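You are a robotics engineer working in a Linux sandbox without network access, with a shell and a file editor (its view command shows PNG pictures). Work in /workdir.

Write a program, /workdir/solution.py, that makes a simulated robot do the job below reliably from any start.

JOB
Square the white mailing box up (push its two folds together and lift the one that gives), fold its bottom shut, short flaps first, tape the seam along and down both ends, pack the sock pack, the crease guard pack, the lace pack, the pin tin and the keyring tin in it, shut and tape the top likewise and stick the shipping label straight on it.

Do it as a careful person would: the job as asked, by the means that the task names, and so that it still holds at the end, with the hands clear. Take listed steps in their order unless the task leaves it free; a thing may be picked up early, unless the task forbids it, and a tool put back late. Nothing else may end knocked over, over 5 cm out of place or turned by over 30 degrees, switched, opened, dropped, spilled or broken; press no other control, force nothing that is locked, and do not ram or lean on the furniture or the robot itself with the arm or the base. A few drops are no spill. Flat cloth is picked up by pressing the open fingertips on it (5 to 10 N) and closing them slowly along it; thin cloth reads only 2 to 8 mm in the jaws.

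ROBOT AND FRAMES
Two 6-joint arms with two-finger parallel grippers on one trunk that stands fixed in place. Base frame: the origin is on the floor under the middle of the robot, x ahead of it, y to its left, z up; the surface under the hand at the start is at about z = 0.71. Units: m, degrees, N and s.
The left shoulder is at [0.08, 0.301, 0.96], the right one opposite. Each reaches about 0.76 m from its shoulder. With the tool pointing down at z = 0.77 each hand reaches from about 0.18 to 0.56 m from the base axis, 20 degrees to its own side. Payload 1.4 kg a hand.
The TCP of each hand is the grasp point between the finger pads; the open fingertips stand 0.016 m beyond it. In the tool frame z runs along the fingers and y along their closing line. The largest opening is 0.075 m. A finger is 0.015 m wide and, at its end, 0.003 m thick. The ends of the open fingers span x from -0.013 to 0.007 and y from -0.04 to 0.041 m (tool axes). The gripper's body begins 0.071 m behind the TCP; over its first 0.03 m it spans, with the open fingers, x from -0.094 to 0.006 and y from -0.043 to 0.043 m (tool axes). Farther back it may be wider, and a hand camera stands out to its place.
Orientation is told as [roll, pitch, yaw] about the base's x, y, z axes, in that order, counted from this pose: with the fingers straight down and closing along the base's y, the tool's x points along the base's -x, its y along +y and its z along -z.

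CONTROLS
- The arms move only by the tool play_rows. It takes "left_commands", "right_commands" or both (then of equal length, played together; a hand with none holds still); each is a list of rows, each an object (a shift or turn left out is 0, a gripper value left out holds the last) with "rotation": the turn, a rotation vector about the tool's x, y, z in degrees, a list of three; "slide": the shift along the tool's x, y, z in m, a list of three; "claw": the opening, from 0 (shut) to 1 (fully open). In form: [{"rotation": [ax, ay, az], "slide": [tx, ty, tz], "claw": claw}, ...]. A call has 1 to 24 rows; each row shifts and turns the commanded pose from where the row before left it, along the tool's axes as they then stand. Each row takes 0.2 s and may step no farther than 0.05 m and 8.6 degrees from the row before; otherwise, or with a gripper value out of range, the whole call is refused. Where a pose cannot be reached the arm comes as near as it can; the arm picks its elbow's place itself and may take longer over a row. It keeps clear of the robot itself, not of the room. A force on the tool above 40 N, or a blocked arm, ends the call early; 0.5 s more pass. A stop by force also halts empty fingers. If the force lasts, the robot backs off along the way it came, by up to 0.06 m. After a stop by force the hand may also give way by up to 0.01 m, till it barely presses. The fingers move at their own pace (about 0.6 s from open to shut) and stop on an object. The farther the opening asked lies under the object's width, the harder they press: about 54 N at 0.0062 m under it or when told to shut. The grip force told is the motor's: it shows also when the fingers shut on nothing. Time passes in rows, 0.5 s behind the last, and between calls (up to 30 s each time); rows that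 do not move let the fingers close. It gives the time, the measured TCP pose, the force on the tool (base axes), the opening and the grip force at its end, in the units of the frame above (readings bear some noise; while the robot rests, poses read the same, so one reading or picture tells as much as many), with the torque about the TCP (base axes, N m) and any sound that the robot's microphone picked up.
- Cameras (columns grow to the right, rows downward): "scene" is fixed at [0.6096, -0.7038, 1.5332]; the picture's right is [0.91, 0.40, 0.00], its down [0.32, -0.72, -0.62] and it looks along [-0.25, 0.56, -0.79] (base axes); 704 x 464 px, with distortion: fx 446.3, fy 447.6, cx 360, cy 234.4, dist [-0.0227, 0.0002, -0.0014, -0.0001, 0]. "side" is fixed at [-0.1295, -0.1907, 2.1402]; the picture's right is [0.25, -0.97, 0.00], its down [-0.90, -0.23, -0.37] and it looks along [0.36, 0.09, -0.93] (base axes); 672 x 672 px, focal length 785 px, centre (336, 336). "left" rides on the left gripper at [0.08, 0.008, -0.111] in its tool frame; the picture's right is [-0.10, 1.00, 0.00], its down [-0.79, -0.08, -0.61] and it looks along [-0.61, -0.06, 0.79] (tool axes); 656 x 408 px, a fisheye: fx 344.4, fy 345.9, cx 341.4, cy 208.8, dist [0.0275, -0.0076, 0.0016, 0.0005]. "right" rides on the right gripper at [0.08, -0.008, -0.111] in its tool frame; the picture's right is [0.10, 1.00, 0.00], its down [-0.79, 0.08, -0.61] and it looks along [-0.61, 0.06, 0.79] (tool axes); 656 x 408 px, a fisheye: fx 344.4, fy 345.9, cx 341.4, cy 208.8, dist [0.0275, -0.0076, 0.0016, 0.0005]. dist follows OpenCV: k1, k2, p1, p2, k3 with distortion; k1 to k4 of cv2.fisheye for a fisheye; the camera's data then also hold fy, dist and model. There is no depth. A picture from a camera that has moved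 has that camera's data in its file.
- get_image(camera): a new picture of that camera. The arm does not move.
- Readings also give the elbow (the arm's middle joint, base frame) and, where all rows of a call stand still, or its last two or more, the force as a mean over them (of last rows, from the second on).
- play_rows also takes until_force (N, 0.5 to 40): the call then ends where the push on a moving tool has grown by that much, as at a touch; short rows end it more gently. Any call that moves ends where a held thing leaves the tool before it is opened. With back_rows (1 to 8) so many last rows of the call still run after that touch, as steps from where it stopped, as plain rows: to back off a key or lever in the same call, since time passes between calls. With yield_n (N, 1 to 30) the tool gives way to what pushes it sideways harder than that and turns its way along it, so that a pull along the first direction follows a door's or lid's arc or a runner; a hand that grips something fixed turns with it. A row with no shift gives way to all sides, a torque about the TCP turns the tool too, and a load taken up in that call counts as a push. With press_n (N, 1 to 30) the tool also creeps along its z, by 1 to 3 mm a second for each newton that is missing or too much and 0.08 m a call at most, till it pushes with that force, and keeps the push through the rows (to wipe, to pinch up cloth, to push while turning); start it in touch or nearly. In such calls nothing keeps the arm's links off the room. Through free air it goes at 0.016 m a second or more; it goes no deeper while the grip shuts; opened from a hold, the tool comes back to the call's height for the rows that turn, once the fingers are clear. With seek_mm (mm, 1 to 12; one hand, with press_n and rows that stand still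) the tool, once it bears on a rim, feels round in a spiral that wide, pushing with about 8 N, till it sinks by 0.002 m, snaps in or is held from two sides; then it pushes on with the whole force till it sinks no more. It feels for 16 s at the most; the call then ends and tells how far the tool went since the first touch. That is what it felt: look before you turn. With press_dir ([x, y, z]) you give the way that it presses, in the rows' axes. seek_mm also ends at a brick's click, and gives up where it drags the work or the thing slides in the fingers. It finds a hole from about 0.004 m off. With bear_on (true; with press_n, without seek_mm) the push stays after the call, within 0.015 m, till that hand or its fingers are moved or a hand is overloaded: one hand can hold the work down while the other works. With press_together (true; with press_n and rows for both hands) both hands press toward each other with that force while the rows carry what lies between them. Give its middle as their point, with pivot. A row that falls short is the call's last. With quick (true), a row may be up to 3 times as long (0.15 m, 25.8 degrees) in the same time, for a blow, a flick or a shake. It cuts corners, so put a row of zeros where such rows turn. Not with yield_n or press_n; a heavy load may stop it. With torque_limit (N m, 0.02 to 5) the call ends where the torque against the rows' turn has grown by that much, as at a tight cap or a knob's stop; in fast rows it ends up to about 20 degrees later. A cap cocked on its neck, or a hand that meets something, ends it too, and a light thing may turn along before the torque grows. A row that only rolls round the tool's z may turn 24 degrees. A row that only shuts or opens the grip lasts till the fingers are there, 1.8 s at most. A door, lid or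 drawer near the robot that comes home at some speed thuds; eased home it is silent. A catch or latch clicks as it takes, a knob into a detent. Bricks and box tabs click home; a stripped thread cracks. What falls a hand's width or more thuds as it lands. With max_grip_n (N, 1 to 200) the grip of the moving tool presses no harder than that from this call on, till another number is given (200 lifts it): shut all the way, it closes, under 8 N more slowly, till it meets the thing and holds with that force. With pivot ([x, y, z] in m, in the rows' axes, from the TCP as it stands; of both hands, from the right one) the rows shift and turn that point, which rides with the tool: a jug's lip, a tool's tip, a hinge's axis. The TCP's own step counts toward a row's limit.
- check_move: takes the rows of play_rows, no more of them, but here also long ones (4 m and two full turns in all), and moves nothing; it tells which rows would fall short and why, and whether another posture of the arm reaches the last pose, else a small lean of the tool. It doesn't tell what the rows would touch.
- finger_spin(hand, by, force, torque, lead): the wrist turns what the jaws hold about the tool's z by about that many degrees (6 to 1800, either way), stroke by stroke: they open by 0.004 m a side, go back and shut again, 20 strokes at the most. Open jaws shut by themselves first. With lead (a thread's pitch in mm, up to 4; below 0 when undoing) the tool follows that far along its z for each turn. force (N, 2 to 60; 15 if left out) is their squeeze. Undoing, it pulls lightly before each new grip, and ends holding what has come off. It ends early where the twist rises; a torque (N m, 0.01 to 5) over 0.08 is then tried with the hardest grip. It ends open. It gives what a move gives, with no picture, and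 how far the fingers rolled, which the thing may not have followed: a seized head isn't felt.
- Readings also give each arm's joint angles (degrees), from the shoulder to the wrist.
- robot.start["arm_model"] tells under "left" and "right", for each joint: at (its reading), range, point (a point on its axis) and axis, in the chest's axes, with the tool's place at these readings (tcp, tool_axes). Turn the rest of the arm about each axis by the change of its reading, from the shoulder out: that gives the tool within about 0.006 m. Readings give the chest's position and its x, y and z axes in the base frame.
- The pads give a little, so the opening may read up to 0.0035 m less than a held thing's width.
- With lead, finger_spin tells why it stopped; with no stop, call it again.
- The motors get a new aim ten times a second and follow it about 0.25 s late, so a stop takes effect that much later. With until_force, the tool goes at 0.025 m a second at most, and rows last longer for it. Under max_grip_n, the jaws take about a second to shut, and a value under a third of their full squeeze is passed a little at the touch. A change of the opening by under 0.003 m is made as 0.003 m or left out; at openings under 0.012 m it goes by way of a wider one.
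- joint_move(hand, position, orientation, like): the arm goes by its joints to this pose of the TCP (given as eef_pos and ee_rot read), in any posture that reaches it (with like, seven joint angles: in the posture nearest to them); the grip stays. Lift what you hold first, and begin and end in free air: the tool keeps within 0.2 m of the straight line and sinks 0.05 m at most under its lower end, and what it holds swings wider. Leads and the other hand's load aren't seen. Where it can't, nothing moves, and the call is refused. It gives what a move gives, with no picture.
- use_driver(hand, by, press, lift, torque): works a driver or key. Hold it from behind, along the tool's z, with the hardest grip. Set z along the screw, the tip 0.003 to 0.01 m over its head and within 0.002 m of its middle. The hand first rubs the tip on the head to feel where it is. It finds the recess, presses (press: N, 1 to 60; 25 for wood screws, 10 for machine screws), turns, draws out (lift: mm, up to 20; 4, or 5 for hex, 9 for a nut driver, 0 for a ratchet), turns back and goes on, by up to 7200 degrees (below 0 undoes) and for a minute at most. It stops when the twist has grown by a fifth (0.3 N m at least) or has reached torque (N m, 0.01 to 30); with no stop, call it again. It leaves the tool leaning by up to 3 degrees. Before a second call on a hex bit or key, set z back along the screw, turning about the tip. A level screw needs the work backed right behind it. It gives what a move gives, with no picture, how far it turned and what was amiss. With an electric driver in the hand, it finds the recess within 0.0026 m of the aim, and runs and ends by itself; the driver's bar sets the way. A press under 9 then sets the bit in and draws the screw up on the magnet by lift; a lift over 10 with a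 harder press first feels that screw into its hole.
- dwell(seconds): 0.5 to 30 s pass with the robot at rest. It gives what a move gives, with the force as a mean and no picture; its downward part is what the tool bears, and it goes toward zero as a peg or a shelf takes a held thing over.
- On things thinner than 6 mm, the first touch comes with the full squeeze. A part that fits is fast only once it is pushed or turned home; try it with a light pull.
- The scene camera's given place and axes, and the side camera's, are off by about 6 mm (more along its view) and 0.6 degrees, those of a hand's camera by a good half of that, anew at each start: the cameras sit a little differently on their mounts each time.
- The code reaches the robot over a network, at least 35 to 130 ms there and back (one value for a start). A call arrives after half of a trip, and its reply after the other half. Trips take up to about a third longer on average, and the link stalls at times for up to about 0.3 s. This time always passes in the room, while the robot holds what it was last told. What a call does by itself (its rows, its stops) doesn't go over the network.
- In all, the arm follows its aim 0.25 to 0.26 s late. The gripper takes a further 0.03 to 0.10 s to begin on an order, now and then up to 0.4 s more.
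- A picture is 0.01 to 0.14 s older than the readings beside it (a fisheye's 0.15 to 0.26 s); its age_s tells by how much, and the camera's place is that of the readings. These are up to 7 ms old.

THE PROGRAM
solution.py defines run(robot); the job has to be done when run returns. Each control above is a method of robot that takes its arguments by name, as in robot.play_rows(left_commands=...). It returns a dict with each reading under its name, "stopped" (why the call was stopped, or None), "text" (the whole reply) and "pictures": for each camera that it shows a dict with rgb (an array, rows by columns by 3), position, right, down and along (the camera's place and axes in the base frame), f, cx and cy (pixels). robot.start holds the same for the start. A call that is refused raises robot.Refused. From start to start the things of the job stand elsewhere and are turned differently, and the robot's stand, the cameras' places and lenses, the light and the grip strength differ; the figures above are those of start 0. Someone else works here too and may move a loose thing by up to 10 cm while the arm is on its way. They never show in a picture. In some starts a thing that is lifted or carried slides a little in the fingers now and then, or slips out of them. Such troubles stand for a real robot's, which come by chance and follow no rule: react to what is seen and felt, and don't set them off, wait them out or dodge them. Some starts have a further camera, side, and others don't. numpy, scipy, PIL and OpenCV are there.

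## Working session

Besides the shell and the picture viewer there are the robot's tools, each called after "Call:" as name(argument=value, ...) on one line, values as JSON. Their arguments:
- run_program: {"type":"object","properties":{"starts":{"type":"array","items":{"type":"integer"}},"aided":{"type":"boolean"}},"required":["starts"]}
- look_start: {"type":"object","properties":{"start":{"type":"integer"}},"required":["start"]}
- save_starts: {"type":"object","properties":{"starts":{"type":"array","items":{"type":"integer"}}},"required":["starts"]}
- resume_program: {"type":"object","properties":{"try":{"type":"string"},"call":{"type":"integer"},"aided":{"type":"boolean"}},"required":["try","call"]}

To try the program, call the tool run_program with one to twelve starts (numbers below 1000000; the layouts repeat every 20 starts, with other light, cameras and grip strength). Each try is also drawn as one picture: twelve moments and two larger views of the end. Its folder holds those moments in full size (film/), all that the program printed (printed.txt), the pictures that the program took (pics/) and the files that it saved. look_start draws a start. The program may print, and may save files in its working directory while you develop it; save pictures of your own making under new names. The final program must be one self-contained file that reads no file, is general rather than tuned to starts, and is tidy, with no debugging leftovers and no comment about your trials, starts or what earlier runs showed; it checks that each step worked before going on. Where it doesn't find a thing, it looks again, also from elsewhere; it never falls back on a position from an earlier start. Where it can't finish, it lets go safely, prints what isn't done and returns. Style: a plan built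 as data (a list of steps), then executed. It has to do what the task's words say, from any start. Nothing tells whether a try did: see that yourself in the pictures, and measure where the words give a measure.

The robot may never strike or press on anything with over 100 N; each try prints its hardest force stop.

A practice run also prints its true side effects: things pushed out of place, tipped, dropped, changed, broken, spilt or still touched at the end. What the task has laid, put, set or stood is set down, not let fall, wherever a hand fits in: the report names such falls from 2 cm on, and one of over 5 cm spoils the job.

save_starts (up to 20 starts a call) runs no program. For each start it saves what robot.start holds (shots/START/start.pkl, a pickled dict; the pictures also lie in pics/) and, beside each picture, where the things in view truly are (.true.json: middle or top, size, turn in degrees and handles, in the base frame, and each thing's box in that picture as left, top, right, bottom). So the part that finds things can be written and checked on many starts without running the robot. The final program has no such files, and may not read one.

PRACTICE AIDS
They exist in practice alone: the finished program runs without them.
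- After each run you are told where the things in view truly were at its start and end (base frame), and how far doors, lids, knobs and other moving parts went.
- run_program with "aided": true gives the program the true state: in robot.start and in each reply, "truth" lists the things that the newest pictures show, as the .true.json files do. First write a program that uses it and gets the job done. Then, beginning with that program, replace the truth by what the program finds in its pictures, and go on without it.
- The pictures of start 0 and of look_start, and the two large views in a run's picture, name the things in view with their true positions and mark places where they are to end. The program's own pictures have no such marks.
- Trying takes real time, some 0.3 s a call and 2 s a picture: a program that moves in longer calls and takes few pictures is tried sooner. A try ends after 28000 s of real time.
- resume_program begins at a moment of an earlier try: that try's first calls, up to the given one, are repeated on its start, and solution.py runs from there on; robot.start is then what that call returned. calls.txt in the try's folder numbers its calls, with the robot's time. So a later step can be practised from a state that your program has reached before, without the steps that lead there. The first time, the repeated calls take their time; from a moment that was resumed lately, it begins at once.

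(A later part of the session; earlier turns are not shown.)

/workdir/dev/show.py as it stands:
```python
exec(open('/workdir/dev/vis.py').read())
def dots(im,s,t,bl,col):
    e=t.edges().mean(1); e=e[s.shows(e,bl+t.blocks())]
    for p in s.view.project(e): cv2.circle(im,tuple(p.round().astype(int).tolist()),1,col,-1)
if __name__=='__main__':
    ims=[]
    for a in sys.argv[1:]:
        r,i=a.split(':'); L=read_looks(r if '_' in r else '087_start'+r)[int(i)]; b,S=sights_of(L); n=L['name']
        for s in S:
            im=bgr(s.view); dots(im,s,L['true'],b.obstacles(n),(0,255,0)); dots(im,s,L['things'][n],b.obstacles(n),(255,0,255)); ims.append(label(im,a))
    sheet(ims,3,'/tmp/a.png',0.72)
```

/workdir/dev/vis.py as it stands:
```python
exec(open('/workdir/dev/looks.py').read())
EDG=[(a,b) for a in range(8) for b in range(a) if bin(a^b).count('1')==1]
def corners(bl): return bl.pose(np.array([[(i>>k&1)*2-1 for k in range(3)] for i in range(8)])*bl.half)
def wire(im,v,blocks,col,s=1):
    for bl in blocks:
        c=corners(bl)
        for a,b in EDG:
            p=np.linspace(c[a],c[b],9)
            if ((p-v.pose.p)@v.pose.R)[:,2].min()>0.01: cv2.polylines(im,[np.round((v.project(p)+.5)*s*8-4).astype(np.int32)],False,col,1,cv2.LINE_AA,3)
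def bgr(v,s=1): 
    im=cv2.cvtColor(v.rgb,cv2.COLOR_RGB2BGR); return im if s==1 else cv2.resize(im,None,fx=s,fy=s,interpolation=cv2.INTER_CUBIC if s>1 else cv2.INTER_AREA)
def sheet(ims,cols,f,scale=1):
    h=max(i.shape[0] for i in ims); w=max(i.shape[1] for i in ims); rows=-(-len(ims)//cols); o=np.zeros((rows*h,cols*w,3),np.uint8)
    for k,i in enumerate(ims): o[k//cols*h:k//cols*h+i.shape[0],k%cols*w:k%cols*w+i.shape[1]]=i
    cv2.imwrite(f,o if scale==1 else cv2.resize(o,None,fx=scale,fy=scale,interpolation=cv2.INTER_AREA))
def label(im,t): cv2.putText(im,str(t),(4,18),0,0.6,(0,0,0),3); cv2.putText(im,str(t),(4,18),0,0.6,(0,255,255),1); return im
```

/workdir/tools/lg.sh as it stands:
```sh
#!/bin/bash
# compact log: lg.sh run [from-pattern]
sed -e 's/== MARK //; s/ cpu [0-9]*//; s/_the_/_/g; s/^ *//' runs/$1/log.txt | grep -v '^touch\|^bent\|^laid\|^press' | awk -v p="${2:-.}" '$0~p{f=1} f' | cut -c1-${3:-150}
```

Call:
run_program(starts=[172,163,167,169,177,165,175,179], aided=true)

```text
start 172: the program ran to its end; ended at 1250 s after 684 calls; force stops 2, the hardest at 40 N; side effects: none; picture: runs/088_start172/film.png
truly, at the start (base frame, m): white mailing box middle [0.231, 0.14, 0.712], turned -80.0 degrees; sock pack middle [0.395, 0.47, 0.735], turned -90.0 degrees; white mailing box inside top [0.187, 0.133, 0.798], turned -80.0 degrees; crease guard pack middle [0.3, 0.475, 0.733], turned -90.0 degrees; lace pack middle [0.21, 0.48, 0.729], turned -90.0 degrees; pin tin middle [0.355, 0.35, 0.729], turned -90.0 degrees; keyring tin middle [0.24, 0.355, 0.727], turned -90.0 degrees; shipping label middle [0.311, -0.44, 0.791], turned -90.0 degrees; white mailing box back wall middle [0.26, -0.027, 0.722], turned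 to 178.0 degrees (shut 90.0, open 0.0); white mailing box back top flap middle [0.353, -0.011, 0.722], turned to 0.0 degrees (shut 90.0, open 0.0); white mailing box back bottom flap middle [0.168, -0.043, 0.722], turned to 0.0 degrees (shut 90.0, open 0.0); white mailing box front top flap middle [0.324, 0.157, 0.712], turned to 0.0 degrees (shut 90.0, open 0.0); white mailing box left wall middle [0.225, 0.175, 0.719], turned to 2.0 degrees (shut 90.0, open 0.0); white mailing box front bottom flap middle [0.139, 0.124, 0.712], turned to 0.0 degrees (shut 90.0, open 0.0); white mailing box left top flap middle [0.314, 0.19, 0.719], turned to 0.0 degrees (shut 90.0, open 0.0); white mailing box left bottom flap middle [0.137, 0.159, 0.719], turned to 0.0 degrees (shut 90.0, open 0.0)
truly, at the end (base frame, m): white mailing box middle [0.436, -0.003, 0.762], turned -90.0 degrees; sock pack middle [0.39, -0.015, 0.736], turned 94.0 degrees; white mailing box inside top [0.35, -0.003, 0.718], turned -90.0 degrees; crease guard pack middle [0.3, 0.475, 0.733], turned -90.0 degrees; lace pack middle [0.21, 0.48, 0.729], turned -90.0 degrees; pin tin middle [0.355, 0.35, 0.729], turned -90.0 degrees; keyring tin middle [0.24, 0.355, 0.727], turned -90.0 degrees; shipping label middle [0.311, -0.44, 0.791], turned -90.0 degrees; prize board middle [0.3, 0.425, 0.713], turned -90.0 degrees; label feeder middle [0.337, -0.44, 0.753], turned -90.0 degrees; red t-shirt middle [0.424, 0.729, 0.75], its own corners (two of the hem, then the upper outer ends) [[0.505, 0.684, 0.716], [0.337, 0.659, 0.726], [0.36, 0.716, 0.715], [0.46, 0.729, 0.715]], the middle of its top edge [0.337, 0.789, 0.72], 19% lying open; tan work board middle [0.305, -0.368, 0.713], turned -90.0 degrees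; red tape gun middle [0.306, -0.296, 0.745], turned 0.0 degrees; white mailing box right top flap middle [0.35, -0.124, 0.852], turned to 0.1 degrees (shut 90.0, open 0.0); white mailing box left top flap middle [0.349, 0.118, 0.852], turned to 1.4 degrees (shut 90.0, open 0.0); white mailing box right wall middle [0.349, -0.125, 0.762], turned to 90.3 degrees (shut 90.0, open 0.0)
truly, parts that move: white mailing box back wall turns from 90 (shut) to 0 (open) degrees: 178 at the start, 45 to 178 on the way, 89.7 at the end; white mailing box back top flap turns from 90 (shut) to 0 (open) degrees: 0 at the start, 0 to 1.6 on the way, 1.2 at the end; white mailing box back bottom flap turns from 90 (shut) to 0 (open) degrees: 0 at the start, 0 to 90.3 on the way, 90.2 at the end; white mailing box front top flap turns from 90 (shut) to 0 (open) degrees: 0 at the start, -1.7 to 1.4 on the way, 1.4 at the end; white mailing box left wall turns from 90 (shut) to 0 (open) degrees: 2 at the start, 2 to 135 on the way, 90.3 at the end; white mailing box front bottom flap turns from 90 (shut) to 0 (open) degrees: 0 at the start, -1.5 to 90.3 on the way, 90.2 at the end; white mailing box left top flap turns from 90 (shut) to 0 (open) degrees: 0 at the start, -0.1 to 2.5 on the way, 1.4 at the end; white mailing box left bottom flap turns from 90 (shut) to 0 (open) degrees: 0 at the start, -0.8 to 149.6 on the way, 89.9 at the end
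STOPPED could not pack the crease guard pack

start 163: the program ran to its end; ended at 2003 s after 1044 calls; force stops 0; side effects: prize label is still touched; picture: runs/088_start163/film.png
truly, at the start (base frame, m): white mailing box middle [0.485, -0.015, 0.712], turned -90.0 degrees; sock pack middle [0.385, 0.258, 0.735], turned 95.0 degrees; white mailing box inside top [0.44, -0.015, 0.798], turned -90.0 degrees; crease guard pack middle [0.48, 0.262, 0.733], turned 95.0 degrees; lace pack middle [0.57, 0.265, 0.729], turned 95.0 degrees; pin tin middle [0.413, 0.382, 0.729], turned 95.0 degrees; keyring tin middle [0.528, 0.387, 0.727], turned 95.0 degrees; shipping label middle [0.52, -0.562, 0.791], turned -90.0 degrees; red tape gun middle [0.513, -0.415, 0.745], turned 0.0 degrees; white mailing box right bottom flap middle [0.395, -0.22, 0.715], turned to -0.0 degrees (shut 90.0, open 0.0); tan work board middle [0.515, -0.49, 0.713], turned -90.0 degrees; white mailing box back bottom flap middle [0.391, -0.185, 0.722], turned to 0.0 degrees (shut 90.0, open 0.0); label feeder middle [0.546, -0.562, 0.753], turned -90.0 degrees; prize board middle [0.475, 0.312, 0.713], turned 95.0 degrees; white mailing box back wall middle [0.485, -0.185, 0.722], turned to 178.0 degrees (shut 90.0, open 0.0)
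truly, at the end (base frame, m): white mailing box middle [0.497, -0.004, 0.762], turned -91.0 degrees; sock pack middle [0.459, -0.013, 0.736], turned -91.0 degrees; white mailing box inside top [0.41, -0.002, 0.718], turned -91.0 degrees; crease guard pack middle [0.384, -0.014, 0.733], turned 91.0 degrees; lace pack middle [0.457, -0.014, 0.768], turned -91.0 degrees; pin tin middle [0.387, 0.012, 0.762], turned 66.0 degrees; keyring tin middle [0.378, -0.046, 0.763], turned 41.0 degrees; shipping label middle [0.453, 0.011, 0.893], turned -2.0 degrees; white mailing box left top flap middle [0.41, 0.08, 0.809], turned to 90.4 degrees (shut 90.0, open 0.0); white mailing box front top flap middle [0.454, -0.003, 0.813], turned to 90.2 degrees (shut 90.0, open 0.0); white mailing box left wall middle [0.413, 0.123, 0.762], turned to 91.9 degrees (shut 90.0, open 0.0); white mailing box right top flap middle [0.41, -0.078, 0.809], turned to 90.0 degrees (shut 90.0, open 0.0); white mailing box back top flap middle [0.367, 0.005, 0.813], turned to 90.3 degrees (shut 90.0, open 0.0); white mailing box left bottom flap middle [0.41, 0.08, 0.715], turned to 89.7 degrees (shut 90.0, open 0.0); white mailing box right wall middle [0.407, -0.121, 0.762], turned to 91.9 degrees (shut 90.0, open 0.0); white mailing box front bottom flap middle [0.454, -0.003, 0.712], turned to 90.0 degrees (shut 90.0, open 0.0)
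truly, parts that move: white mailing box right bottom flap turns from 90 (shut) to 0 (open) degrees: -0 at the start, -0.1 to 149.2 on the way, 89.7 at the end; white mailing box back bottom flap turns from 90 (shut) to 0 (open) degrees: 0 at the start, 0 to 90.3 on the way, 90 at the end; white mailing box back wall turns from 90 (shut) to 0 (open) degrees: 178 at the start, 45 to 178 on the way, 88.1 at the end; white mailing box left bottom flap turns from 90 (shut) to 0 (open) degrees: 0 at the start, 0 to 149.6 on the way, 89.7 at the end; white mailing box front bottom flap turns from 90 (shut) to 0 (open) degrees: 0 at the start, 0 to 90.3 on the way, 90 at the end; white mailing box left wall turns from 90 (shut) to 0 (open) degrees: 2 at the start, 2 to 135 on the way, 91.9 at the end; white mailing box left top flap turns from 90 (shut) to 0 (open) degrees: 0 at the start, 0 to 149.2 on the way, 90.4 at the end; white mailing box right wall turns from 90 (shut) to 0 (open) degrees: 2 at the start, 2 to 135 on the way, 91.9 at the end
STOPPED could not stick the label on

start 167: the program ran to its end; ended at 2218 s after 1227 calls; force stops 0; side effects: tape gun is still touched; picture: runs/088_start167/film.png
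truly, at the start (base frame, m): white mailing box middle [0.465, -0.11, 0.712], turned -87.0 degrees; sock pack middle [0.507, 0.147, 0.735], turned 179.0 degrees; white mailing box inside top [0.42, -0.113, 0.798], turned -87.0 degrees; crease guard pack middle [0.513, 0.242, 0.733], turned 179.0 degrees; lace pack middle [0.519, 0.332, 0.729], turned 179.0 degrees; pin tin middle [0.387, 0.189, 0.729], turned 179.0 degrees; keyring tin middle [0.394, 0.304, 0.727], turned 179.0 degrees; shipping label middle [0.51, -0.62, 0.791], turned -90.0 degrees; white mailing box front bottom flap middle [0.371, -0.116, 0.712], turned to 0.0 degrees (shut 90.0, open 0.0); white mailing box left bottom flap middle [0.373, -0.081, 0.719], turned to 0.0 degrees (shut 90.0, open 0.0); white mailing box back bottom flap middle [0.381, -0.285, 0.722], turned to 0.0 degrees (shut 90.0, open 0.0); white mailing box left wall middle [0.463, -0.075, 0.719], turned to 2.0 degrees (shut 90.0, open 0.0); white mailing box back wall middle [0.475, -0.28, 0.722], turned to 178.0 degrees (shut 90.0, open 0.0); white mailing box front top flap middle [0.558, -0.105, 0.712], turned to 0.0 degrees (shut 90.0, open 0.0); white mailing box left top flap middle [0.552, -0.07, 0.719], turned to 0.0 degrees (shut 90.0, open 0.0); white mailing box back top flap middle [0.568, -0.274, 0.722], turned to 0.0 degrees (shut 90.0, open 0.0)
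truly, at the end (base frame, m): white mailing box middle [0.485, -0.045, 0.762], turned -95.0 degrees; sock pack middle [0.433, -0.047, 0.736], turned 86.0 degrees; white mailing box inside top [0.399, -0.037, 0.718], turned -95.0 degrees; crease guard pack middle [0.356, -0.046, 0.734], turned 87.0 degrees; lace pack middle [0.426, -0.049, 0.768], turned 86.0 degrees; pin tin middle [0.353, -0.021, 0.764], turned 57.0 degrees; shipping label middle [0.51, -0.62, 0.791], turned -89.0 degrees; white mailing box left top flap middle [0.407, 0.038, 0.808], turned to 90.9 degrees (shut 90.0, open 0.0); red tape gun middle [0.388, -0.16, 1.014], turned 82.0 degrees; white mailing box left wall middle [0.409, 0.081, 0.762], turned to 87.9 degrees (shut 90.0, open 0.0); white mailing box back top flap middle [0.355, -0.04, 0.813], turned to 89.7 degrees (shut 90.0, open 0.0); white mailing box front top flap middle [0.442, -0.041, 0.813], turned to 90.2 degrees (shut 90.0, open 0.0); white mailing box left bottom flap middle [0.407, 0.038, 0.715], turned to 89.7 degrees (shut 90.0, open 0.0); white mailing box back wall middle [0.312, -0.036, 0.762], turned to 92.1 degrees (shut 90.0, open 0.0); prize board middle [0.463, 0.244, 0.713], turned 179.0 degrees; white mailing box back bottom flap middle [0.355, -0.04, 0.712], turned to 90.0 degrees (shut 90.0, open 0.0)
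truly, parts that move: white mailing box front bottom flap turns from 90 (shut) to 0 (open) degrees: 0 at the start, 0 to 90.3 on the way, 90 at the end; white mailing box left bottom flap turns from 90 (shut) to 0 (open) degrees: 0 at the start, -1.9 to 149.3 on the way, 89.7 at the end; white mailing box back bottom flap turns from 90 (shut) to 0 (open) degrees: 0 at the start, 0 to 90.4 on the way, 90 at the end; white mailing box left wall turns from 90 (shut) to 0 (open) degrees: 2 at the start, 2 to 135 on the way, 87.9 at the end; white mailing box back wall turns from 90 (shut) to 0 (open) degrees: 178 at the start, 45 to 178 on the way, 92.1 at the end; white mailing box front top flap turns from 90 (shut) to 0 (open) degrees: 0 at the start, 0 to 90.3 on the way, 90.2 at the end; white mailing box left top flap turns from 90 (shut) to 0 (open) degrees: 0 at the start, 0 to 149.5 on the way, 90.9 at the end; white mailing box back top flap turns from 90 (shut) to 0 (open) degrees: 0 at the start, -1.6 to 90.3 on the way, 89.7 at the end
STOPPED could not tape the right half of the top seam

start 169: the program ran to its end; ended at 1882 s after 967 calls; force stops 0; side effects: prize label is still touched; picture: runs/088_start169/film.png
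truly, at the start (base frame, m): white mailing box middle [0.442, 0.037, 0.712], turned -102.0 degrees; sock pack middle [0.379, 0.488, 0.735], turned -3.0 degrees; white mailing box inside top [0.398, 0.046, 0.798], turned -102.0 degrees; crease guard pack middle [0.368, 0.393, 0.733], turned -3.0 degrees; lace pack middle [0.358, 0.303, 0.729], turned -3.0 degrees; pin tin middle [0.496, 0.44, 0.729], turned -3.0 degrees; keyring tin middle [0.484, 0.326, 0.727], turned -3.0 degrees; shipping label middle [0.47, -0.479, 0.791], turned -94.0 degrees; label feeder middle [0.496, -0.481, 0.753], turned -94.0 degrees; prize board middle [0.418, 0.39, 0.713], turned -3.0 degrees; tan work board middle [0.47, -0.407, 0.713], turned -94.0 degrees; red tape gun middle [0.474, -0.332, 0.745], turned -4.0 degrees; white mailing box right wall middle [0.399, -0.164, 0.715], turned to 2.0 degrees (shut 90.0, open 0.0); white mailing box right top flap middle [0.487, -0.182, 0.715], turned to 0.3 degrees (shut 90.0, open 0.0); white mailing box right bottom flap middle [0.311, -0.145, 0.715], turned to -0.0 degrees (shut 90.0, open 0.0); white mailing box back wall middle [0.406, -0.129, 0.722], turned to 178.0 degrees (shut 90.0, open 0.0)
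truly, at the end (base frame, m): white mailing box middle [0.441, -0.003, 0.762], turned -95.0 degrees; sock pack middle [0.393, -0.011, 0.736], turned -90.0 degrees; crease guard pack middle [0.318, -0.008, 0.733], turned -93.0 degrees; lace pack middle [0.388, -0.014, 0.768], turned -87.0 degrees; pin tin middle [0.315, 0.016, 0.762], turned -136.0 degrees; keyring tin middle [0.313, -0.042, 0.763], turned -11.0 degrees; shipping label middle [0.397, 0.009, 0.896], turned -4.0 degrees; white mailing box left top flap middle [0.36, 0.081, 0.809], turned to 90.1 degrees (shut 90.0, open 0.0); white mailing box front top flap middle [0.397, 0.001, 0.813], turned to 90.2 degrees (shut 90.0, open 0.0); white mailing box right top flap middle [0.347, -0.075, 0.809], turned to 90.0 degrees (shut 90.0, open 0.0); white mailing box left wall middle [0.363, 0.125, 0.762], turned to 89.3 degrees (shut 90.0, open 0.0); white mailing box back top flap middle [0.31, 0.006, 0.813], turned to 90.3 degrees (shut 90.0, open 0.0); white mailing box left bottom flap middle [0.36, 0.081, 0.715], turned to 89.7 degrees (shut 90.0, open 0.0); white mailing box right wall middle [0.344, -0.118, 0.762], turned to 89.3 degrees (shut 90.0, open 0.0); white mailing box front bottom flap middle [0.397, 0.001, 0.712], turned to 90.0 degrees (shut 90.0, open 0.0); white mailing box back wall middle [0.267, 0.009, 0.762], turned to 90.7 degrees (shut 90.0, open 0.0)
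truly, parts that move: white mailing box right wall turns from 90 (shut) to 0 (open) degrees: 2 at the start, 2 to 135 on the way, 89.3 at the end; white mailing box right top flap turns from 90 (shut) to 0 (open) degrees: 0.3 at the start, 0.3 to 107.3 on the way, 90 at the end; white mailing box right bottom flap turns from 90 (shut) to 0 (open) degrees: -0 at the start, -0 to 149.2 on the way, 89.7 at the end; white mailing box back wall turns from 90 (shut) to 0 (open) degrees: 178 at the start, 45 to 178 on the way, 90.7 at the end; white mailing box back bottom flap turns from 90 (shut) to 0 (open) degrees: 0 at the start, 0 to 90.3 on the way, 90 at the end; white mailing box left bottom flap turns from 90 (shut) to 0 (open) degrees: 0 at the start, 0 to 149.1 on the way, 89.7 at the end; white mailing box front bottom flap turns from 90 (shut) to 0 (open) degrees: 0 at the start, 0 to 90.3 on the way, 90 at the end; white mailing box left wall turns from 90 (shut) to 0 (open) degrees: 2 at the start, 2 to 135 on the way, 89.3 at the end
STOPPED could not stick the label on

start 177: the program ran to its end; ended at 1912 s after 994 calls; force stops 0; side effects: none; picture: runs/088_start177/film.png
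truly, at the start (base frame, m): white mailing box middle [0.481, 0.078, 0.712], turned -84.0 degrees; sock pack middle [0.595, 0.42, 0.735], turned -90.0 degrees; white mailing box inside top [0.437, 0.073, 0.798], turned -84.0 degrees; crease guard pack middle [0.5, 0.425, 0.733], turned -90.0 degrees; lace pack middle [0.41, 0.43, 0.729], turned -90.0 degrees; pin tin middle [0.555, 0.3, 0.729], turned -90.0 degrees; keyring tin middle [0.44, 0.305, 0.727], turned -90.0 degrees; shipping label middle [0.524, -0.465, 0.791], turned -95.0 degrees; white mailing box back bottom flap middle [0.404, -0.1, 0.722], turned to 0.0 degrees (shut 90.0, open 0.0); white mailing box front bottom flap middle [0.388, 0.069, 0.712], turned to 0.0 degrees (shut 90.0, open 0.0); white mailing box right bottom flap middle [0.411, -0.135, 0.715], turned to -0.0 degrees (shut 90.0, open 0.0); white mailing box left bottom flap middle [0.388, 0.104, 0.719], turned to 0.0 degrees (shut 90.0, open 0.0); white mailing box back wall middle [0.497, -0.091, 0.722], turned to 178.0 degrees (shut 90.0, open 0.0); white mailing box right wall middle [0.501, -0.127, 0.715], turned to 2.0 degrees (shut 90.0, open 0.0); white mailing box left wall middle [0.478, 0.113, 0.719], turned to 2.0 degrees (shut 90.0, open 0.0); white mailing box back top flap middle [0.591, -0.082, 0.722], turned to 0.0 degrees (shut 90.0, open 0.0)
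truly, at the end (base frame, m): white mailing box middle [0.491, 0.002, 0.762], turned -93.0 degrees; sock pack middle [0.441, -0.009, 0.736], turned -96.0 degrees; white mailing box inside top [0.404, 0.007, 0.718], turned -93.0 degrees; crease guard pack middle [0.367, -0.006, 0.733], turned -91.0 degrees; lace pack middle [0.43, -0.01, 0.768], turned 87.0 degrees; pin tin middle [0.36, 0.024, 0.762], turned 95.0 degrees; keyring tin middle [0.354, -0.036, 0.762], turned 119.0 degrees; shipping label middle [0.453, 0.006, 0.815], turned -5.0 degrees; prize board middle [0.5, 0.375, 0.713], turned -90.0 degrees; label feeder middle [0.552, -0.468, 0.753], turned -95.0 degrees; tan work board middle [0.527, -0.393, 0.713], turned -95.0 degrees; red tape gun middle [0.534, -0.318, 0.745], turned -5.0 degrees; white mailing box left wall middle [0.41, 0.128, 0.762], turned to 89.8 degrees (shut 90.0, open 0.0); white mailing box right wall middle [0.397, -0.115, 0.762], turned to 89.8 degrees (shut 90.0, open 0.0); white mailing box left top flap middle [0.408, 0.085, 0.809], turned to 90.6 degrees (shut 90.0, open 0.0); white mailing box right top flap middle [0.4, -0.072, 0.809], turned to 89.9 degrees (shut 90.0, open 0.0)
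truly, parts that move: white mailing box back bottom flap turns from 90 (shut) to 0 (open) degrees: 0 at the start, -3.4 to 90.3 on the way, 90 at the end; white mailing box front bottom flap turns from 90 (shut) to 0 (open) degrees: 0 at the start, -3.3 to 90.3 on the way, 90 at the end; white mailing box right bottom flap turns from 90 (shut) to 0 (open) degrees: -0 at the start, -0.2 to 150.2 on the way, 89.7 at the end; white mailing box left bottom flap turns from 90 (shut) to 0 (open) degrees: 0 at the start, 0 to 149.4 on the way, 89.7 at the end; white mailing box back wall turns from 90 (shut) to 0 (open) degrees: 178 at the start, 45 to 178 on the way, 90.2 at the end; white mailing box right wall turns from 90 (shut) to 0 (open) degrees: 2 at the start, 2 to 135 on the way, 89.8 at the end; white mailing box left wall turns from 90 (shut) to 0 (open) degrees: 2 at the start, 2 to 135 on the way, 89.8 at the end; white mailing box back top flap turns from 90 (shut) to 0 (open) degrees: 0 at the start, -0.2 to 90.3 on the way, 90.2 at the end

start 165: the program ran to its end; ended at 2089 s after 1066 calls; force stops 0; side effects: none; picture: runs/088_start165/film.png
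truly, at the start (base frame, m): white mailing box middle [0.338, -0.109, 0.712], turned -89.0 degrees; sock pack middle [0.445, 0.27, 0.735], turned -90.0 degrees; white mailing box inside top [0.294, -0.111, 0.798], turned -89.0 degrees; crease guard pack middle [0.35, 0.275, 0.733], turned -90.0 degrees; lace pack middle [0.26, 0.28, 0.729], turned -90.0 degrees; pin tin middle [0.405, 0.15, 0.729], turned -90.0 degrees; keyring tin middle [0.29, 0.155, 0.727], turned -90.0 degrees; shipping label middle [0.377, -0.627, 0.791], turned -92.0 degrees; white mailing box back wall middle [0.343, -0.279, 0.722], turned to 178.0 degrees (shut 90.0, open 0.0); white mailing box left wall middle [0.337, -0.074, 0.719], turned to 2.0 degrees (shut 90.0, open 0.0); prize board middle [0.35, 0.225, 0.713], turned -90.0 degrees; white mailing box front top flap middle [0.432, -0.107, 0.712], turned to 0.0 degrees (shut 90.0, open 0.0); white mailing box back top flap middle [0.436, -0.277, 0.722], turned to 0.0 degrees (shut 90.0, open 0.0); white mailing box left top flap middle [0.427, -0.072, 0.719], turned to 0.0 degrees (shut 90.0, open 0.0); white mailing box front bottom flap middle [0.244, -0.112, 0.712], turned to 0.0 degrees (shut 90.0, open 0.0); white mailing box back bottom flap middle [0.249, -0.282, 0.722], turned to 0.0 degrees (shut 90.0, open 0.0)
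truly, at the end (base frame, m): white mailing box middle [0.439, -0.036, 0.762], turned -94.0 degrees; sock pack middle [0.387, -0.041, 0.736], turned 92.0 degrees; crease guard pack middle [0.311, -0.04, 0.733], turned 86.0 degrees; lace pack middle [0.382, -0.04, 0.768], turned 90.0 degrees; pin tin middle [0.305, -0.01, 0.762], turned 152.0 degrees; keyring tin middle [0.303, -0.069, 0.762], turned -89.0 degrees; shipping label middle [0.423, -0.033, 0.815], turned -3.0 degrees; white mailing box right top flap middle [0.348, -0.108, 0.809], turned to 89.9 degrees (shut 90.0, open 0.0); white mailing box right wall middle [0.344, -0.151, 0.762], turned to 90.7 degrees (shut 90.0, open 0.0); white mailing box front top flap middle [0.396, -0.033, 0.813], turned to 90.1 degrees (shut 90.0, open 0.0); mailing box leaflet middle [0.603, -0.07, 0.843], turned -90.0 degrees; white mailing box left wall middle [0.36, 0.092, 0.762], turned to 90.7 degrees (shut 90.0, open 0.0); white mailing box left top flap middle [0.357, 0.049, 0.809], turned to 90.8 degrees (shut 90.0, open 0.0); white mailing box right bottom flap middle [0.348, -0.108, 0.715], turned to 89.7 degrees (shut 90.0, open 0.0); prize board middle [0.35, 0.225, 0.713], turned -90.0 degrees; white mailing box back top flap middle [0.309, -0.025, 0.813], turned to 90.1 degrees (shut 90.0, open 0.0)
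truly, parts that move: white mailing box back wall turns from 90 (shut) to 0 (open) degrees: 178 at the start, 45 to 178 on the way, 89.3 at the end; white mailing box left wall turns from 90 (shut) to 0 (open) degrees: 2 at the start, 2 to 135 on the way, 90.7 at the end; white mailing box front top flap turns from 90 (shut) to 0 (open) degrees: 0 at the start, -1.8 to 90.3 on the way, 90.1 at the end; white mailing box back top flap turns from 90 (shut) to 0 (open) degrees: 0 at the start, 0 to 90.3 on the way, 90.1 at the end; white mailing box left top flap turns from 90 (shut) to 0 (open) degrees: 0 at the start, 0 to 149.9 on the way, 90.8 at the end; white mailing box front bottom flap turns from 90 (shut) to 0 (open) degrees: 0 at the start, 0 to 90.3 on the way, 90 at the end; white mailing box back bottom flap turns from 90 (shut) to 0 (open) degrees: 0 at the start, 0 to 90.3 on the way, 90 at the end; white mailing box right bottom flap turns from 90 (shut) to 0 (open) degrees: -0 at the start, -0.6 to 149.7 on the way, 89.7 at the end
STOPPED the box is not to be found

start 175: the program ran to its end; ended at 1169 s after 560 calls; force stops 0; side effects: none; picture: runs/088_start175/film.png
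truly, at the start (base frame, m): white mailing box middle [0.433, -0.039, 0.712], turned -100.0 degrees; sock pack middle [0.332, 0.197, 0.735], turned 95.0 degrees; white mailing box inside top [0.389, -0.032, 0.798], turned -100.0 degrees; crease guard pack middle [0.427, 0.201, 0.733], turned 95.0 degrees; lace pack middle [0.517, 0.205, 0.729], turned 95.0 degrees; pin tin middle [0.36, 0.32, 0.729], turned 95.0 degrees; keyring tin middle [0.475, 0.326, 0.727], turned 95.0 degrees; shipping label middle [0.467, -0.559, 0.791], turned -96.0 degrees; white mailing box back bottom flap middle [0.312, -0.191, 0.722], turned to 0.0 degrees (shut 90.0, open 0.0); white mailing box right bottom flap middle [0.31, -0.226, 0.715], turned to -0.0 degrees (shut 90.0, open 0.0); white mailing box front bottom flap middle [0.341, -0.023, 0.712], turned to 0.0 degrees (shut 90.0, open 0.0); white mailing box back wall middle [0.404, -0.207, 0.722], turned to 178.0 degrees (shut 90.0, open 0.0); white mailing box left bottom flap middle [0.35, 0.011, 0.719], turned to 0.0 degrees (shut 90.0, open 0.0); white mailing box right wall middle [0.398, -0.242, 0.715], turned to 2.0 degrees (shut 90.0, open 0.0); white mailing box left wall middle [0.439, -0.005, 0.719], turned to 2.0 degrees (shut 90.0, open 0.0); red t-shirt middle [0.574, 0.579, 0.75], its own corners (two of the hem, then the upper outer ends) [[0.655, 0.534, 0.716], [0.487, 0.509, 0.726], [0.51, 0.566, 0.715], [0.61, 0.579, 0.715]], the middle of its top edge [0.487, 0.639, 0.72], 19% lying open
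truly, at the end (base frame, m): white mailing box middle [0.288, -0.02, 0.846], turned -90.0 degrees; sock pack middle [0.325, 0.217, 0.735], turned 90.0 degrees; white mailing box inside top [0.374, -0.02, 0.891], turned -90.0 degrees; crease guard pack middle [0.422, 0.222, 0.733], turned 93.0 degrees; lace pack middle [0.516, 0.206, 0.729], turned 95.0 degrees; pin tin middle [0.361, 0.324, 0.729], turned 95.0 degrees; keyring tin middle [0.476, 0.329, 0.727], turned 95.0 degrees; shipping label middle [0.467, -0.559, 0.791], turned -96.0 degrees; white mailing box left wall middle [0.374, 0.1, 0.846], turned to 88.5 degrees (shut 90.0, open 0.0); white mailing box right wall middle [0.375, -0.144, 0.846], turned to 88.5 degrees (shut 90.0, open 0.0); white mailing box left bottom flap middle [0.373, 0.057, 0.893], turned to 90.7 degrees (shut 90.0, open 0.0); white mailing box right bottom flap middle [0.376, -0.101, 0.893], turned to 90.5 degrees (shut 90.0, open 0.0); white mailing box left top flap middle [0.374, 0.1, 0.757], turned to 0.0 degrees (shut 90.0, open 0.0); white mailing box front bottom flap middle [0.331, -0.02, 0.897], turned to 90.3 degrees (shut 90.0, open 0.0); white mailing box right top flap middle [0.375, -0.144, 0.757], turned to 0.0 degrees (shut 90.0, open 0.0); white mailing box back bottom flap middle [0.418, -0.024, 0.897], turned to 90.2 degrees (shut 90.0, open 0.0)
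truly, parts that move: white mailing box back bottom flap turns from 90 (shut) to 0 (open) degrees: 0 at the start, 0 to 90.3 on the way, 90.2 at the end; white mailing box right bottom flap turns from 90 (shut) to 0 (open) degrees: -0 at the start, -0 to 149.3 on the way, 90.5 at the end; white mailing box front bottom flap turns from 90 (shut) to 0 (open) degrees: 0 at the start, 0 to 90.3 on the way, 90.3 at the end; white mailing box back wall turns from 90 (shut) to 0 (open) degrees: 178 at the start, 45 to 178 on the way, 91.5 at the end; white mailing box left bottom flap turns from 90 (shut) to 0 (open) degrees: 0 at the start, 0 to 149.7 on the way, 90.7 at the end; white mailing box right wall turns from 90 (shut) to 0 (open) degrees: 2 at the start, 2 to 135 on the way, 88.5 at the end; white mailing box left wall turns from 90 (shut) to 0 (open) degrees: 2 at the start, 2 to 135 on the way, 88.5 at the end; white mailing box left top flap turns from 90 (shut) to 0 (open) degrees: 0 at the start, 0 to 0 on the way, 0 at the end
STOPPED could not tape the whole bottom seam

start 179: the program ran to its end; ended at 1284 s after 641 calls; force stops 0; side effects: none; picture: runs/088_start179/film.png
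truly, at the start (base frame, m): sock pack middle [0.495, 0.47, 0.735], turned -90.0 degrees; white mailing box inside top [0.34, 0.135, 0.798], turned -90.0 degrees; crease guard pack middle [0.4, 0.475, 0.733], turned -90.0 degrees; lace pack middle [0.31, 0.48, 0.729], turned -90.0 degrees; pin tin middle [0.455, 0.35, 0.729], turned -90.0 degrees; keyring tin middle [0.34, 0.355, 0.727], turned -90.0 degrees; shipping label middle [0.42, -0.412, 0.791], turned -90.0 degrees; label feeder middle [0.446, -0.412, 0.753], turned -90.0 degrees; red tape gun middle [0.414, -0.265, 0.745], turned 0.0 degrees; tan work board middle [0.415, -0.34, 0.713], turned -90.0 degrees; white mailing box left bottom flap middle [0.295, 0.17, 0.719], turned to 0.0 degrees (shut 90.0, open 0.0); white mailing box left wall middle [0.385, 0.17, 0.719], turned to 2.0 degrees (shut 90.0, open 0.0); white mailing box front bottom flap middle [0.291, 0.135, 0.712], turned to 0.0 degrees (shut 90.0, open 0.0); prize board middle [0.4, 0.425, 0.713], turned -90.0 degrees; white mailing box right wall middle [0.385, -0.07, 0.715], turned to 2.0 degrees (shut 90.0, open 0.0); white mailing box right top flap middle [0.475, -0.07, 0.715], turned to -0.0 degrees (shut 90.0, open 0.0)
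truly, at the end (base frame, m): white mailing box middle [0.281, 0.003, 0.846], turned -93.0 degrees; sock pack middle [0.495, 0.47, 0.735], turned -90.0 degrees; white mailing box inside top [0.368, -0.001, 0.891], turned -93.0 degrees; crease guard pack middle [0.4, 0.475, 0.733], turned -90.0 degrees; lace pack middle [0.31, 0.48, 0.729], turned -90.0 degrees; pin tin middle [0.455, 0.35, 0.729], turned -90.0 degrees; keyring tin middle [0.34, 0.355, 0.727], turned -90.0 degrees; shipping label middle [0.42, -0.412, 0.791], turned -90.0 degrees; white mailing box left wall middle [0.374, 0.121, 0.846], turned to 90.3 degrees (shut 90.0, open 0.0); white mailing box left bottom flap middle [0.372, 0.078, 0.893], turned to 90.4 degrees (shut 90.0, open 0.0); white mailing box right wall middle [0.363, -0.122, 0.846], turned to 90.3 degrees (shut 90.0, open 0.0); white mailing box right bottom flap middle [0.364, -0.079, 0.893], turned to 90.3 degrees (shut 90.0, open 0.0); white mailing box left top flap middle [0.374, 0.121, 0.757], turned to 0.0 degrees (shut 90.0, open 0.0); white mailing box front bottom flap middle [0.324, 0.001, 0.897], turned to 90.3 degrees (shut 90.0, open 0.0); white mailing box right top flap middle [0.362, -0.122, 0.757], turned to 0.0 degrees (shut 90.0, open 0.0); white mailing box back bottom flap middle [0.412, -0.002, 0.897], turned to 90.2 degrees (shut 90.0, open 0.0)
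truly, parts that move: white mailing box left bottom flap turns from 90 (shut) to 0 (open) degrees: 0 at the start, 0 to 149 on the way, 90.4 at the end; white mailing box left wall turns from 90 (shut) to 0 (open) degrees: 2 at the start, 2 to 135 on the way, 90.3 at the end; white mailing box front bottom flap turns from 90 (shut) to 0 (open) degrees: 0 at the start, 0 to 90.3 on the way, 90.3 at the end; white mailing box right wall turns from 90 (shut) to 0 (open) degrees: 2 at the start, 2 to 135 on the way, 90.3 at the end; white mailing box right top flap turns from 90 (shut) to 0 (open) degrees: -0 at the start, -0 to -0 on the way, 0 at the end; white mailing box left top flap turns from 90 (shut) to 0 (open) degrees: 0 at the start, 0 to 0 on the way, 0 at the end; white mailing box back bottom flap turns from 90 (shut) to 0 (open) degrees: 0 at the start, 0 to 90.3 on the way, 90.2 at the end; white mailing box back wall turns from 90 (shut) to 0 (open) degrees: 178 at the start, 45 to 178 on the way, 89.7 at the end
STOPPED could not tape the whole bottom seam
```

```bash
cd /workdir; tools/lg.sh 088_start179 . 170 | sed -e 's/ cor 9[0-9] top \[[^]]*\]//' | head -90
```

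```text
find_things_on_table#0 call 0 time 0.0
survey
draw_flat_box_to_work_spot#0 call 33 time 53.3
find #2 box 0.356 0.044 0.720 yaw 96.1 cor 178 top [1.  0.1 0. ] 0,0,0,0 0,0,0,0 q 0.27 w 619 err -8 1 3 0.5 cor 0 fl 0,0,0,0 BAD
square_box_up#0 call 49 time 103.5
confirm #3 box here 2 68/233 around 3 76 belief err -8 1 3 0.5 cor 0 fl 0,0,0,0 BAD
find #4 box 0.346 0.136 0.802 yaw 98.8 cor 86 top [1.  0.2 0. ] 0,0,0,0 0,0,0,0 q 0.39 w 436 err -3 9 10 3.1 cor 0 fl 0,0,0,0 BAD
turn_box_bottom_up#0 call 93 time 182.4
find #6 box 0.365 0.001 0.848 yaw 91.3 cor 89 top [ 0.  0. -1.] 0,0,0,-2 0,0,0,0 q 0.33 w 612 err -13 -24 -6 -5.0 cor -0 fl 0,0,0,-2 BAD
fold_short_bottom_flaps#0 call 114 time 225.9
confirm #7 box here 1 85/396 around 1 96 belief err -13 -24 -6 -5.0 cor -0 fl 0,0,0,-2 BAD
find #8 box 0.366 0.002 0.847 yaw 91.9 cor 88 top [ 0.  0. -1.] 90,90,0,-2 0,0,0,0 q 0.31 w 600 err -10 -22 -7 -5.4 cor -1 fl -0,-0,0,-2 BAD
fold_long_bottom_flaps#0 call 144 time 280.6
confirm #9 box here 2 84/297 around 2 80 belief err 2 -10 -11 -7.9 cor -1 fl -0,-0,0,-2 BAD
find #10 box 0.370 0.001 0.847 yaw 86.4 88,88,52,52 0,0,0,0 q 0.22 w 559 err 0 1 0 -1.1 cor 0 fl -2,-2,-1,0
take_tape_gun_in_left_hand#0 call 171 time 332.8
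find #11 tape gun 0.447 -0.253 0.745 yaw -0.4 q 0.41 w 248 err -4 2 0 -0.4
grip #13 right 1 q 0.07 w 130 moved 41 mm 11 deg | was -1 -1 -8 p 0.7 s -0.3 | left -12 -1 23 p -10.8 s -0.1
tape_left_half_of_bottom_seam#0 call 201 time 401.6
grip #14 left 0 q 0.32 w 292 moved 10 mm 1 deg | was -3 0 -9 p 0.5 s 0.5 | left 0 0 1 p 1.0 s 0.5
!! 235 463.0 play_rows {'heard': 'snap'} None
find #16 box 0.365 0.002 0.847 yaw 87.3 cor 89 top [ 0.  0. -1.] 90,90,90,90 0,0,0,0 q 0.34 w 257 err -3 3 0 0.2 cor -1 fl -0,-0,-0,-0
tape ??????99999999999999999999910000000000000000000000000000000000
take_tape_gun_in_right_hand#0 call 243 time 478.6
grip #17 left 0 q 0.34 w 264 moved 2 mm 1 deg | was 0 -1 1 p 1.8 s -0.5 | left -1 -1 -1 p 0.3 s -0.5
grip #18 right 1 q 0.17 w 231 moved 5 mm 0 deg | was 3 -0 -10 p -0.1 s 0.5 | left 2 -0 -5 p -0.3 s 0.5
grip #19 left 2 q 0.09 w 206 moved 6 mm 5 deg | was 5 1 2 p 0.0 s -0.8 | left 9 6 2 p 0.0 s -6.0
tape_right_half_of_bottom_seam#0 call 299 time 597.8
grip #20 right 3 q 0.12 w 253 moved 12 mm 1 deg | was 8 -2 2 p -0.1 s -0.0 | left -4 -2 3 p -1.3 s -0.0
!! 334 660.9 play_rows {'heard': 'snap, rip'} None
!! 338 667.4 play_rows {'heard': 'snap'} None
find #22 box 0.366 0.001 0.847 yaw 87.1 90,90,90,90 0,0,0,0 q 0.33 w 243 err -2 2 0 -0.2 cor -0 fl -0,-0,-0,-0
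tape 9999??????????9999999999999999999999999999????????????????????
put_tape_gun_back#0 call 346 time 685.2
grip #23 right 3 q 0.23 w 263 moved 5 mm 1 deg | was 8 -1 4 p -0.3 s -0.6 | left 2 -1 4 p 0.5 s -0.6
grip #24 left 2 q 0.31 w 278 moved 4 mm 1 deg | was 4 2 -0 p 1.1 s -0.4 | left 0 0 -0 p 1.2 s 0.5
find #25 tape gun 0.453 -0.257 0.745 yaw -1.7 q 0.42 w 241 err -4 0 0 -0.7
tape_whole_bottom_seam#0 call 393 time 793.6
find #26 box 0.366 0.002 0.849 yaw 87.3 90,90,90,90 0,0,0,0 q 0.24 w 535 err -2 3 2 -0.0 cor -1 fl -0,-0,-0,-0
tape ??????19999999999999999999999999999999999999999999950000000099
take_tape_gun_in_right_hand#0 call 398 time 800.7
find #27 tape gun 0.454 -0.256 0.745 yaw -1.1 q 0.41 w 246 err -2 1 0 -0.1
grip #29 right 1 q 0.19 w 229 moved 3 mm 0 deg | was 2 -1 -9 p -0.3 s -0.2 | left 1 -1 -6 p -0.1 s -0.2
grip #30 left 2 q 0.04 w 204 moved 6 mm 2 deg | was 2 0 1 p -0.0 s -0.2 | left -0 -4 1 p -0.0 s -2.3
tape_right_half_of_bottom_seam#0 call 451 time 901.8
grip #31 right 3 q 0.11 w 268 moved 2 mm 1 deg | was 2 -1 5 p -0.2 s 0.5 | left 2 -1 2 p -1.6 s 0.5
tape the right half of the bottom seam: the box has been moved
find #33 box 0.363 -0.001 0.849 yaw 87.0 90,90,90,90 0,0,0,0 q 0.22 w 231 err -5 -1 2 -0.3 cor 1 fl -0,-0,-0,-0
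tape 99999999999999999999999999999999999999999999995???????????????
put_tape_gun_back#0 call 469 time 933.9
grip #34 right 3 q 0.27 w 297 moved 3 mm 1 deg | was 2 0 3 p 0.2 s 0.1 | left 1 0 1 p 0.7 s 0.1
grip #35 left 2 q 0.36 w 275 moved 3 mm 0 deg | was 2 0 1 p -0.0 s 0.8 | left 2 -2 1 p -0.0 s 0.9
find #36 tape gun 0.450 -0.257 0.745 yaw -1.9 q 0.42 w 242 err -3 1 0 -0.9
tape_whole_bottom_seam#1 call 517 time 1039.3
find #37 box 0.367 0.001 0.846 yaw 86.9 90,90,90,90 0,0,0,0 q 0.24 w 554 err -1 1 -0 -0.5 cor -0 fl -0,-0,-0,-0
tape 99999999999999999999999999999999999999999999999999500000000999
take_tape_gun_in_right_hand#0 call 522 time 1046.2
find #38 tape gun 0.449 -0.256 0.745 yaw -1.6 q 0.44 w 244 err -3 1 0 -0.6
grip #40 right 1 q 0.18 w 218 moved 3 mm 0 deg | was 3 -0 -9 p -0.6 s 0.2 | left 3 -0 -6 p -0.3 s 0.2
grip #41 left 2 q 0.04 w 213 moved 7 mm 2 deg | was 6 3 2 p 0.1 s 0.6 | left 1 -1 2 p 0.1 s -1.4
tape_right_half_of_bottom_seam#0 call 568 time 1134.5
grip #42 right 3 q 0.15 w 245 moved 18 mm 2 deg | was 14 -2 -2 p 1.3 s 0.1 | left -2 -2 3 p -1.1 s 0.1
tape the right half of the bottom seam: the box has been moved
find #44 box 0.364 -0.004 0.846 yaw 87.1 90,90,90,90 0,0,0,0 q 0.25 w 230 err -4 -4 -0 -0.2 cor 3 fl -0,-0,-0,-0
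tape 99999999999999999999999999999999999999999999??????????????????
put_tape_gun_back#0 call 586 time 1166.8
grip #45 right 3 q 0.32 w 128 moved 14 mm 1 deg | was 13 0 -1 p 1.6 s 0.2 | left -1 0 1 p 0.8 s 0.2
grip #46 left 2 q 0.31 w 279 moved 4 mm 1 deg | was 3 -2 1 p 0.8 s 0.6 | left -0 -0 1 p 0.8 s 1.4
find #47 tape gun 0.451 -0.255 0.745 yaw -1.6 q 0.43 w 241 err -5 1 0 -0.6
tape_whole_bottom_seam#2 call 636 time 1275.9
find #48 box 0.366 0.000 0.846 yaw 87.0 90,90,90,90 0,0,0,0 q 0.24 w 563 err -2 1 -1 -0.3 cor 0 fl -0,-0,-0,-0
tape 99999999999999999999999999999999999999999999999999600000000999
stopped call 641 time 1284.1
```

```bash
cd /workdir && cat > tools/sh.sh <<'EOF'
#!/bin/bash
# short log
/workdir/tools/lg.sh $1 "${2:-.}" 220 | sed -e 's/ cor 9[0-9] top \[[^]]*\]//; s/ cor 8[0-9] top \[[^]]*\]//; s/ 0,0,0,0 q/ q/; s/ 90,90,90,90 q/ q/; s/ fl -\?0,-\?0,-\?0,-\?0//; s/ time [0-9.]*//; s/play_rows {.heard.: //; s/} None//; s/ call / c/' | grep -v "^grip\|^!! .* 'snap'$\|^find #[0-9]* tape gun.*err -\?[0-5] -\?[0-5] -\?[0-5] -\?[01]\.[0-9]$"
EOF
chmod +x tools/sh.sh; grep -h "confirm #3[0-9]\|confirm #4[0-9]" runs/088_start179/notes.txt; echo; tools/sh.sh 088_start175 | head -70
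```

```text
461 confirm #32 box here 22 34/172 around 24 -12 belief err -2 3 2 -0.0 cor -1 fl -0,-0,-0,-0
529 confirm #39 tape gun here 2 62/164 around 2 62 belief err -3 1 0 -0.6
578 confirm #43 box here 22 45/175 around 28 46 belief err -1 1 -0 -0.5 cor -0 fl -0,-0,-0,-0

find_things_on_table#0 c0
survey
draw_flat_box_to_work_spot#0 c33
find #2 box 0.347 -0.099 0.719 yaw 84.7 cor 178 top [ 1.  -0.1  0. ] 0,0,0,0 q 0.27 w 530 err -21 9 2 4.8 cor 0 BAD
square_box_up#0 c50
confirm #3 box here 2 76/245 around 3 81 belief err -15 7 2 1.8 cor 0 BAD
find #4 box 0.367 -0.011 0.800 yaw 91.3 0,0,0,0 q 0.41 w 483 err -7 4 1 1.9 cor -0 BAD
turn_box_bottom_up#0 c95
confirm #5 box here 1 67/342 around 1 65 belief err -7 4 1 1.9 cor -0 BAD
find #6 box 0.367 -0.021 0.848 yaw 91.0 0,-2,0,0 q 0.32 w 582 err -23 5 5 -0.9 cor -2 fl -1,-2,0,0 BAD
fold_short_bottom_flaps#0 c113
confirm #7 box here 3 80/394 around 1 79 belief err -23 5 5 -0.9 cor -2 fl -1,-2,0,0 BAD
find #8 box 0.367 -0.022 0.849 yaw 91.6 90,90,0,0 q 0.36 w 582 err -21 4 6 -0.6 cor -0 fl -1,-1,0,0 BAD
fold_long_bottom_flaps#0 c141
find #10 box 0.367 -0.023 0.849 yaw 88.7 88,90,50,52 q 0.26 w 553 err -3 1 2 -0.2 cor 0 fl -3,-1,-3,1
take_tape_gun_in_left_hand#0 c166
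find #11 tape gun 0.513 -0.399 0.745 yaw -5.0 q 0.41 w 245 err -0 7 0 1.0
tape_left_half_of_bottom_seam#0 c199
find #16 box 0.366 -0.024 0.849 yaw 88.7 q 0.31 w 282 err -4 1 2 0.1 cor 0 fl -1,-1,-0,-0
tape ??????99999999999999999999400000000000000000000000000000000000
take_tape_gun_in_right_hand#0 c239
tape_right_half_of_bottom_seam#0 c299
find #22 box 0.371 -0.020 0.849 yaw 90.4 q 0.29 w 262 err -2 3 2 1.4 cor -1 fl -1,-0,-0,-0
tape 0000003999999999999999999999999999999999999999999999??????????
put_tape_gun_back#0 c342
tape_whole_bottom_seam#0 c391
find #26 box 0.369 -0.021 0.849 yaw 90.3 q 0.23 w 574 err -6 1 3 0.3 cor -0 fl -1,-0,-0,-0
tape 000000999999999999999999999999999999999999999??999999979999999
take_tape_gun_in_left_hand#0 c396
find #27 tape gun 0.519 -0.404 0.745 yaw -6.7 q 0.41 w 246 err -1 6 0 0.3
tape_left_half_of_bottom_seam#0 c428
tape the left half of the bottom seam: the box has been moved
find #32 box 0.370 -0.021 0.849 yaw 90.6 q 0.29 w 264 err -4 1 3 0.4 cor 0 fl -1,-0,-0,-0
tape ??????1699999999999999999999999999999999999999?????????9999999
put_tape_gun_back#0 c441
tape_whole_bottom_seam#1 c470
find #35 box 0.370 -0.020 0.847 yaw 90.7 q 0.26 w 551 err -4 2 1 0.5 cor -1 fl -1,-0,-0,-0
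tape 00000089999999999999999999999999999999999999999999999969999999
take_tape_gun_in_left_hand#0 c475
find #36 tape gun 0.517 -0.404 0.745 yaw -6.9 q 0.41 w 246 err -1 7 0 0.1
tape_left_half_of_bottom_seam#0 c506
tape the left half of the bottom seam: the box has been moved
find #41 box 0.371 -0.019 0.847 yaw 89.8 q 0.24 w 244 err -3 3 1 -0.4 cor 0 fl -1,-0,-0,-0
tape ??????59999999999999999999999999999999999999999999999969999999
put_tape_gun_back#0 c522
tape_whole_bottom_seam#2 c555
find #44 box 0.370 -0.020 0.848 yaw 90.8 q 0.24 w 578 err -4 2 1 0.6 cor -1 fl -1,-0,-0,-0
tape 000000699999999999999999999999999999999999999999?9999959999999
stopped c560
```

```bash
cd /workdir && grep -h "has been moved\|is not where" runs/088*/log.txt | sort | uniq -c; for r in runs/088*; do awk -v r=$(basename $r) '/^[0-9]+ confirm/{c=$0} /has been moved|not where it was/{print r, c}' $r/notes.txt | cut -c1-140; done; python3 dev/show.py 088_start179:32 088_start179:43 088_start175:31
```

```text
      1 set the box on the work spot: the box has been moved
      2 stick the label on: the box has been moved
      1 stick the label on: the box is not where it was
      2 tape the left half of the bottom seam: the box has been moved
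      2 tape the right half of the bottom seam: the box has been moved
      3 tape the right half of the top seam: the box has been moved
088_start163 1035 confirm #79 box here 2 16/305 around 2 17 belief err -2 1 -0 0.2 cor -0 fl -0,0,-0,-0
088_start165 960 confirm #72 box here 21 61/317 around 26 51 belief err -1 -1 2 0.3 cor -2 fl -1,0,-0,-0
088_start165 970 confirm #73 box here 23 51/357 around 23 59 belief err -22 -1 2 0.1 cor -2 fl -1,0,-0,-0 BAD
088_start167 1184 confirm #80 box here 23 40/206 around 23 19 belief err -4 -1 3 0.5 cor -0 fl -1,0,0,-0
088_start167 1201 confirm #83 box here 21 25/205 around 22 -6 belief err -4 0 3 0.5 cor -1 fl -1,0,0,-0
088_start167 1219 confirm #86 box here 22 47/207 around 5 25 belief err -5 1 3 0.0 cor -0 fl -1,0,0,-0
088_start169 958 confirm #72 box here 27 -11/287 around 26 36 belief err -3 -1 0 0.1 cor -0 fl -0,0,-0,-0
088_start175 436 confirm #31 box here 22 53/209 around 25 57 belief err -6 1 3 0.0 cor -0 fl -1,-0,-0,-0
088_start175 515 confirm #40 box here 24 58/215 around 141 -38 belief err -4 2 1 0.5 cor -1 fl -1,-0,-0,-0
088_start179 461 confirm #32 box here 22 34/172 around 24 -12 belief err -2 3 2 -0.0 cor -1 fl -0,-0,-0,-0
088_start179 578 confirm #43 box here 22 45/175 around 28 46 belief err -1 1 -0 -0.5 cor -0 fl -0,-0,-0,-0
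```

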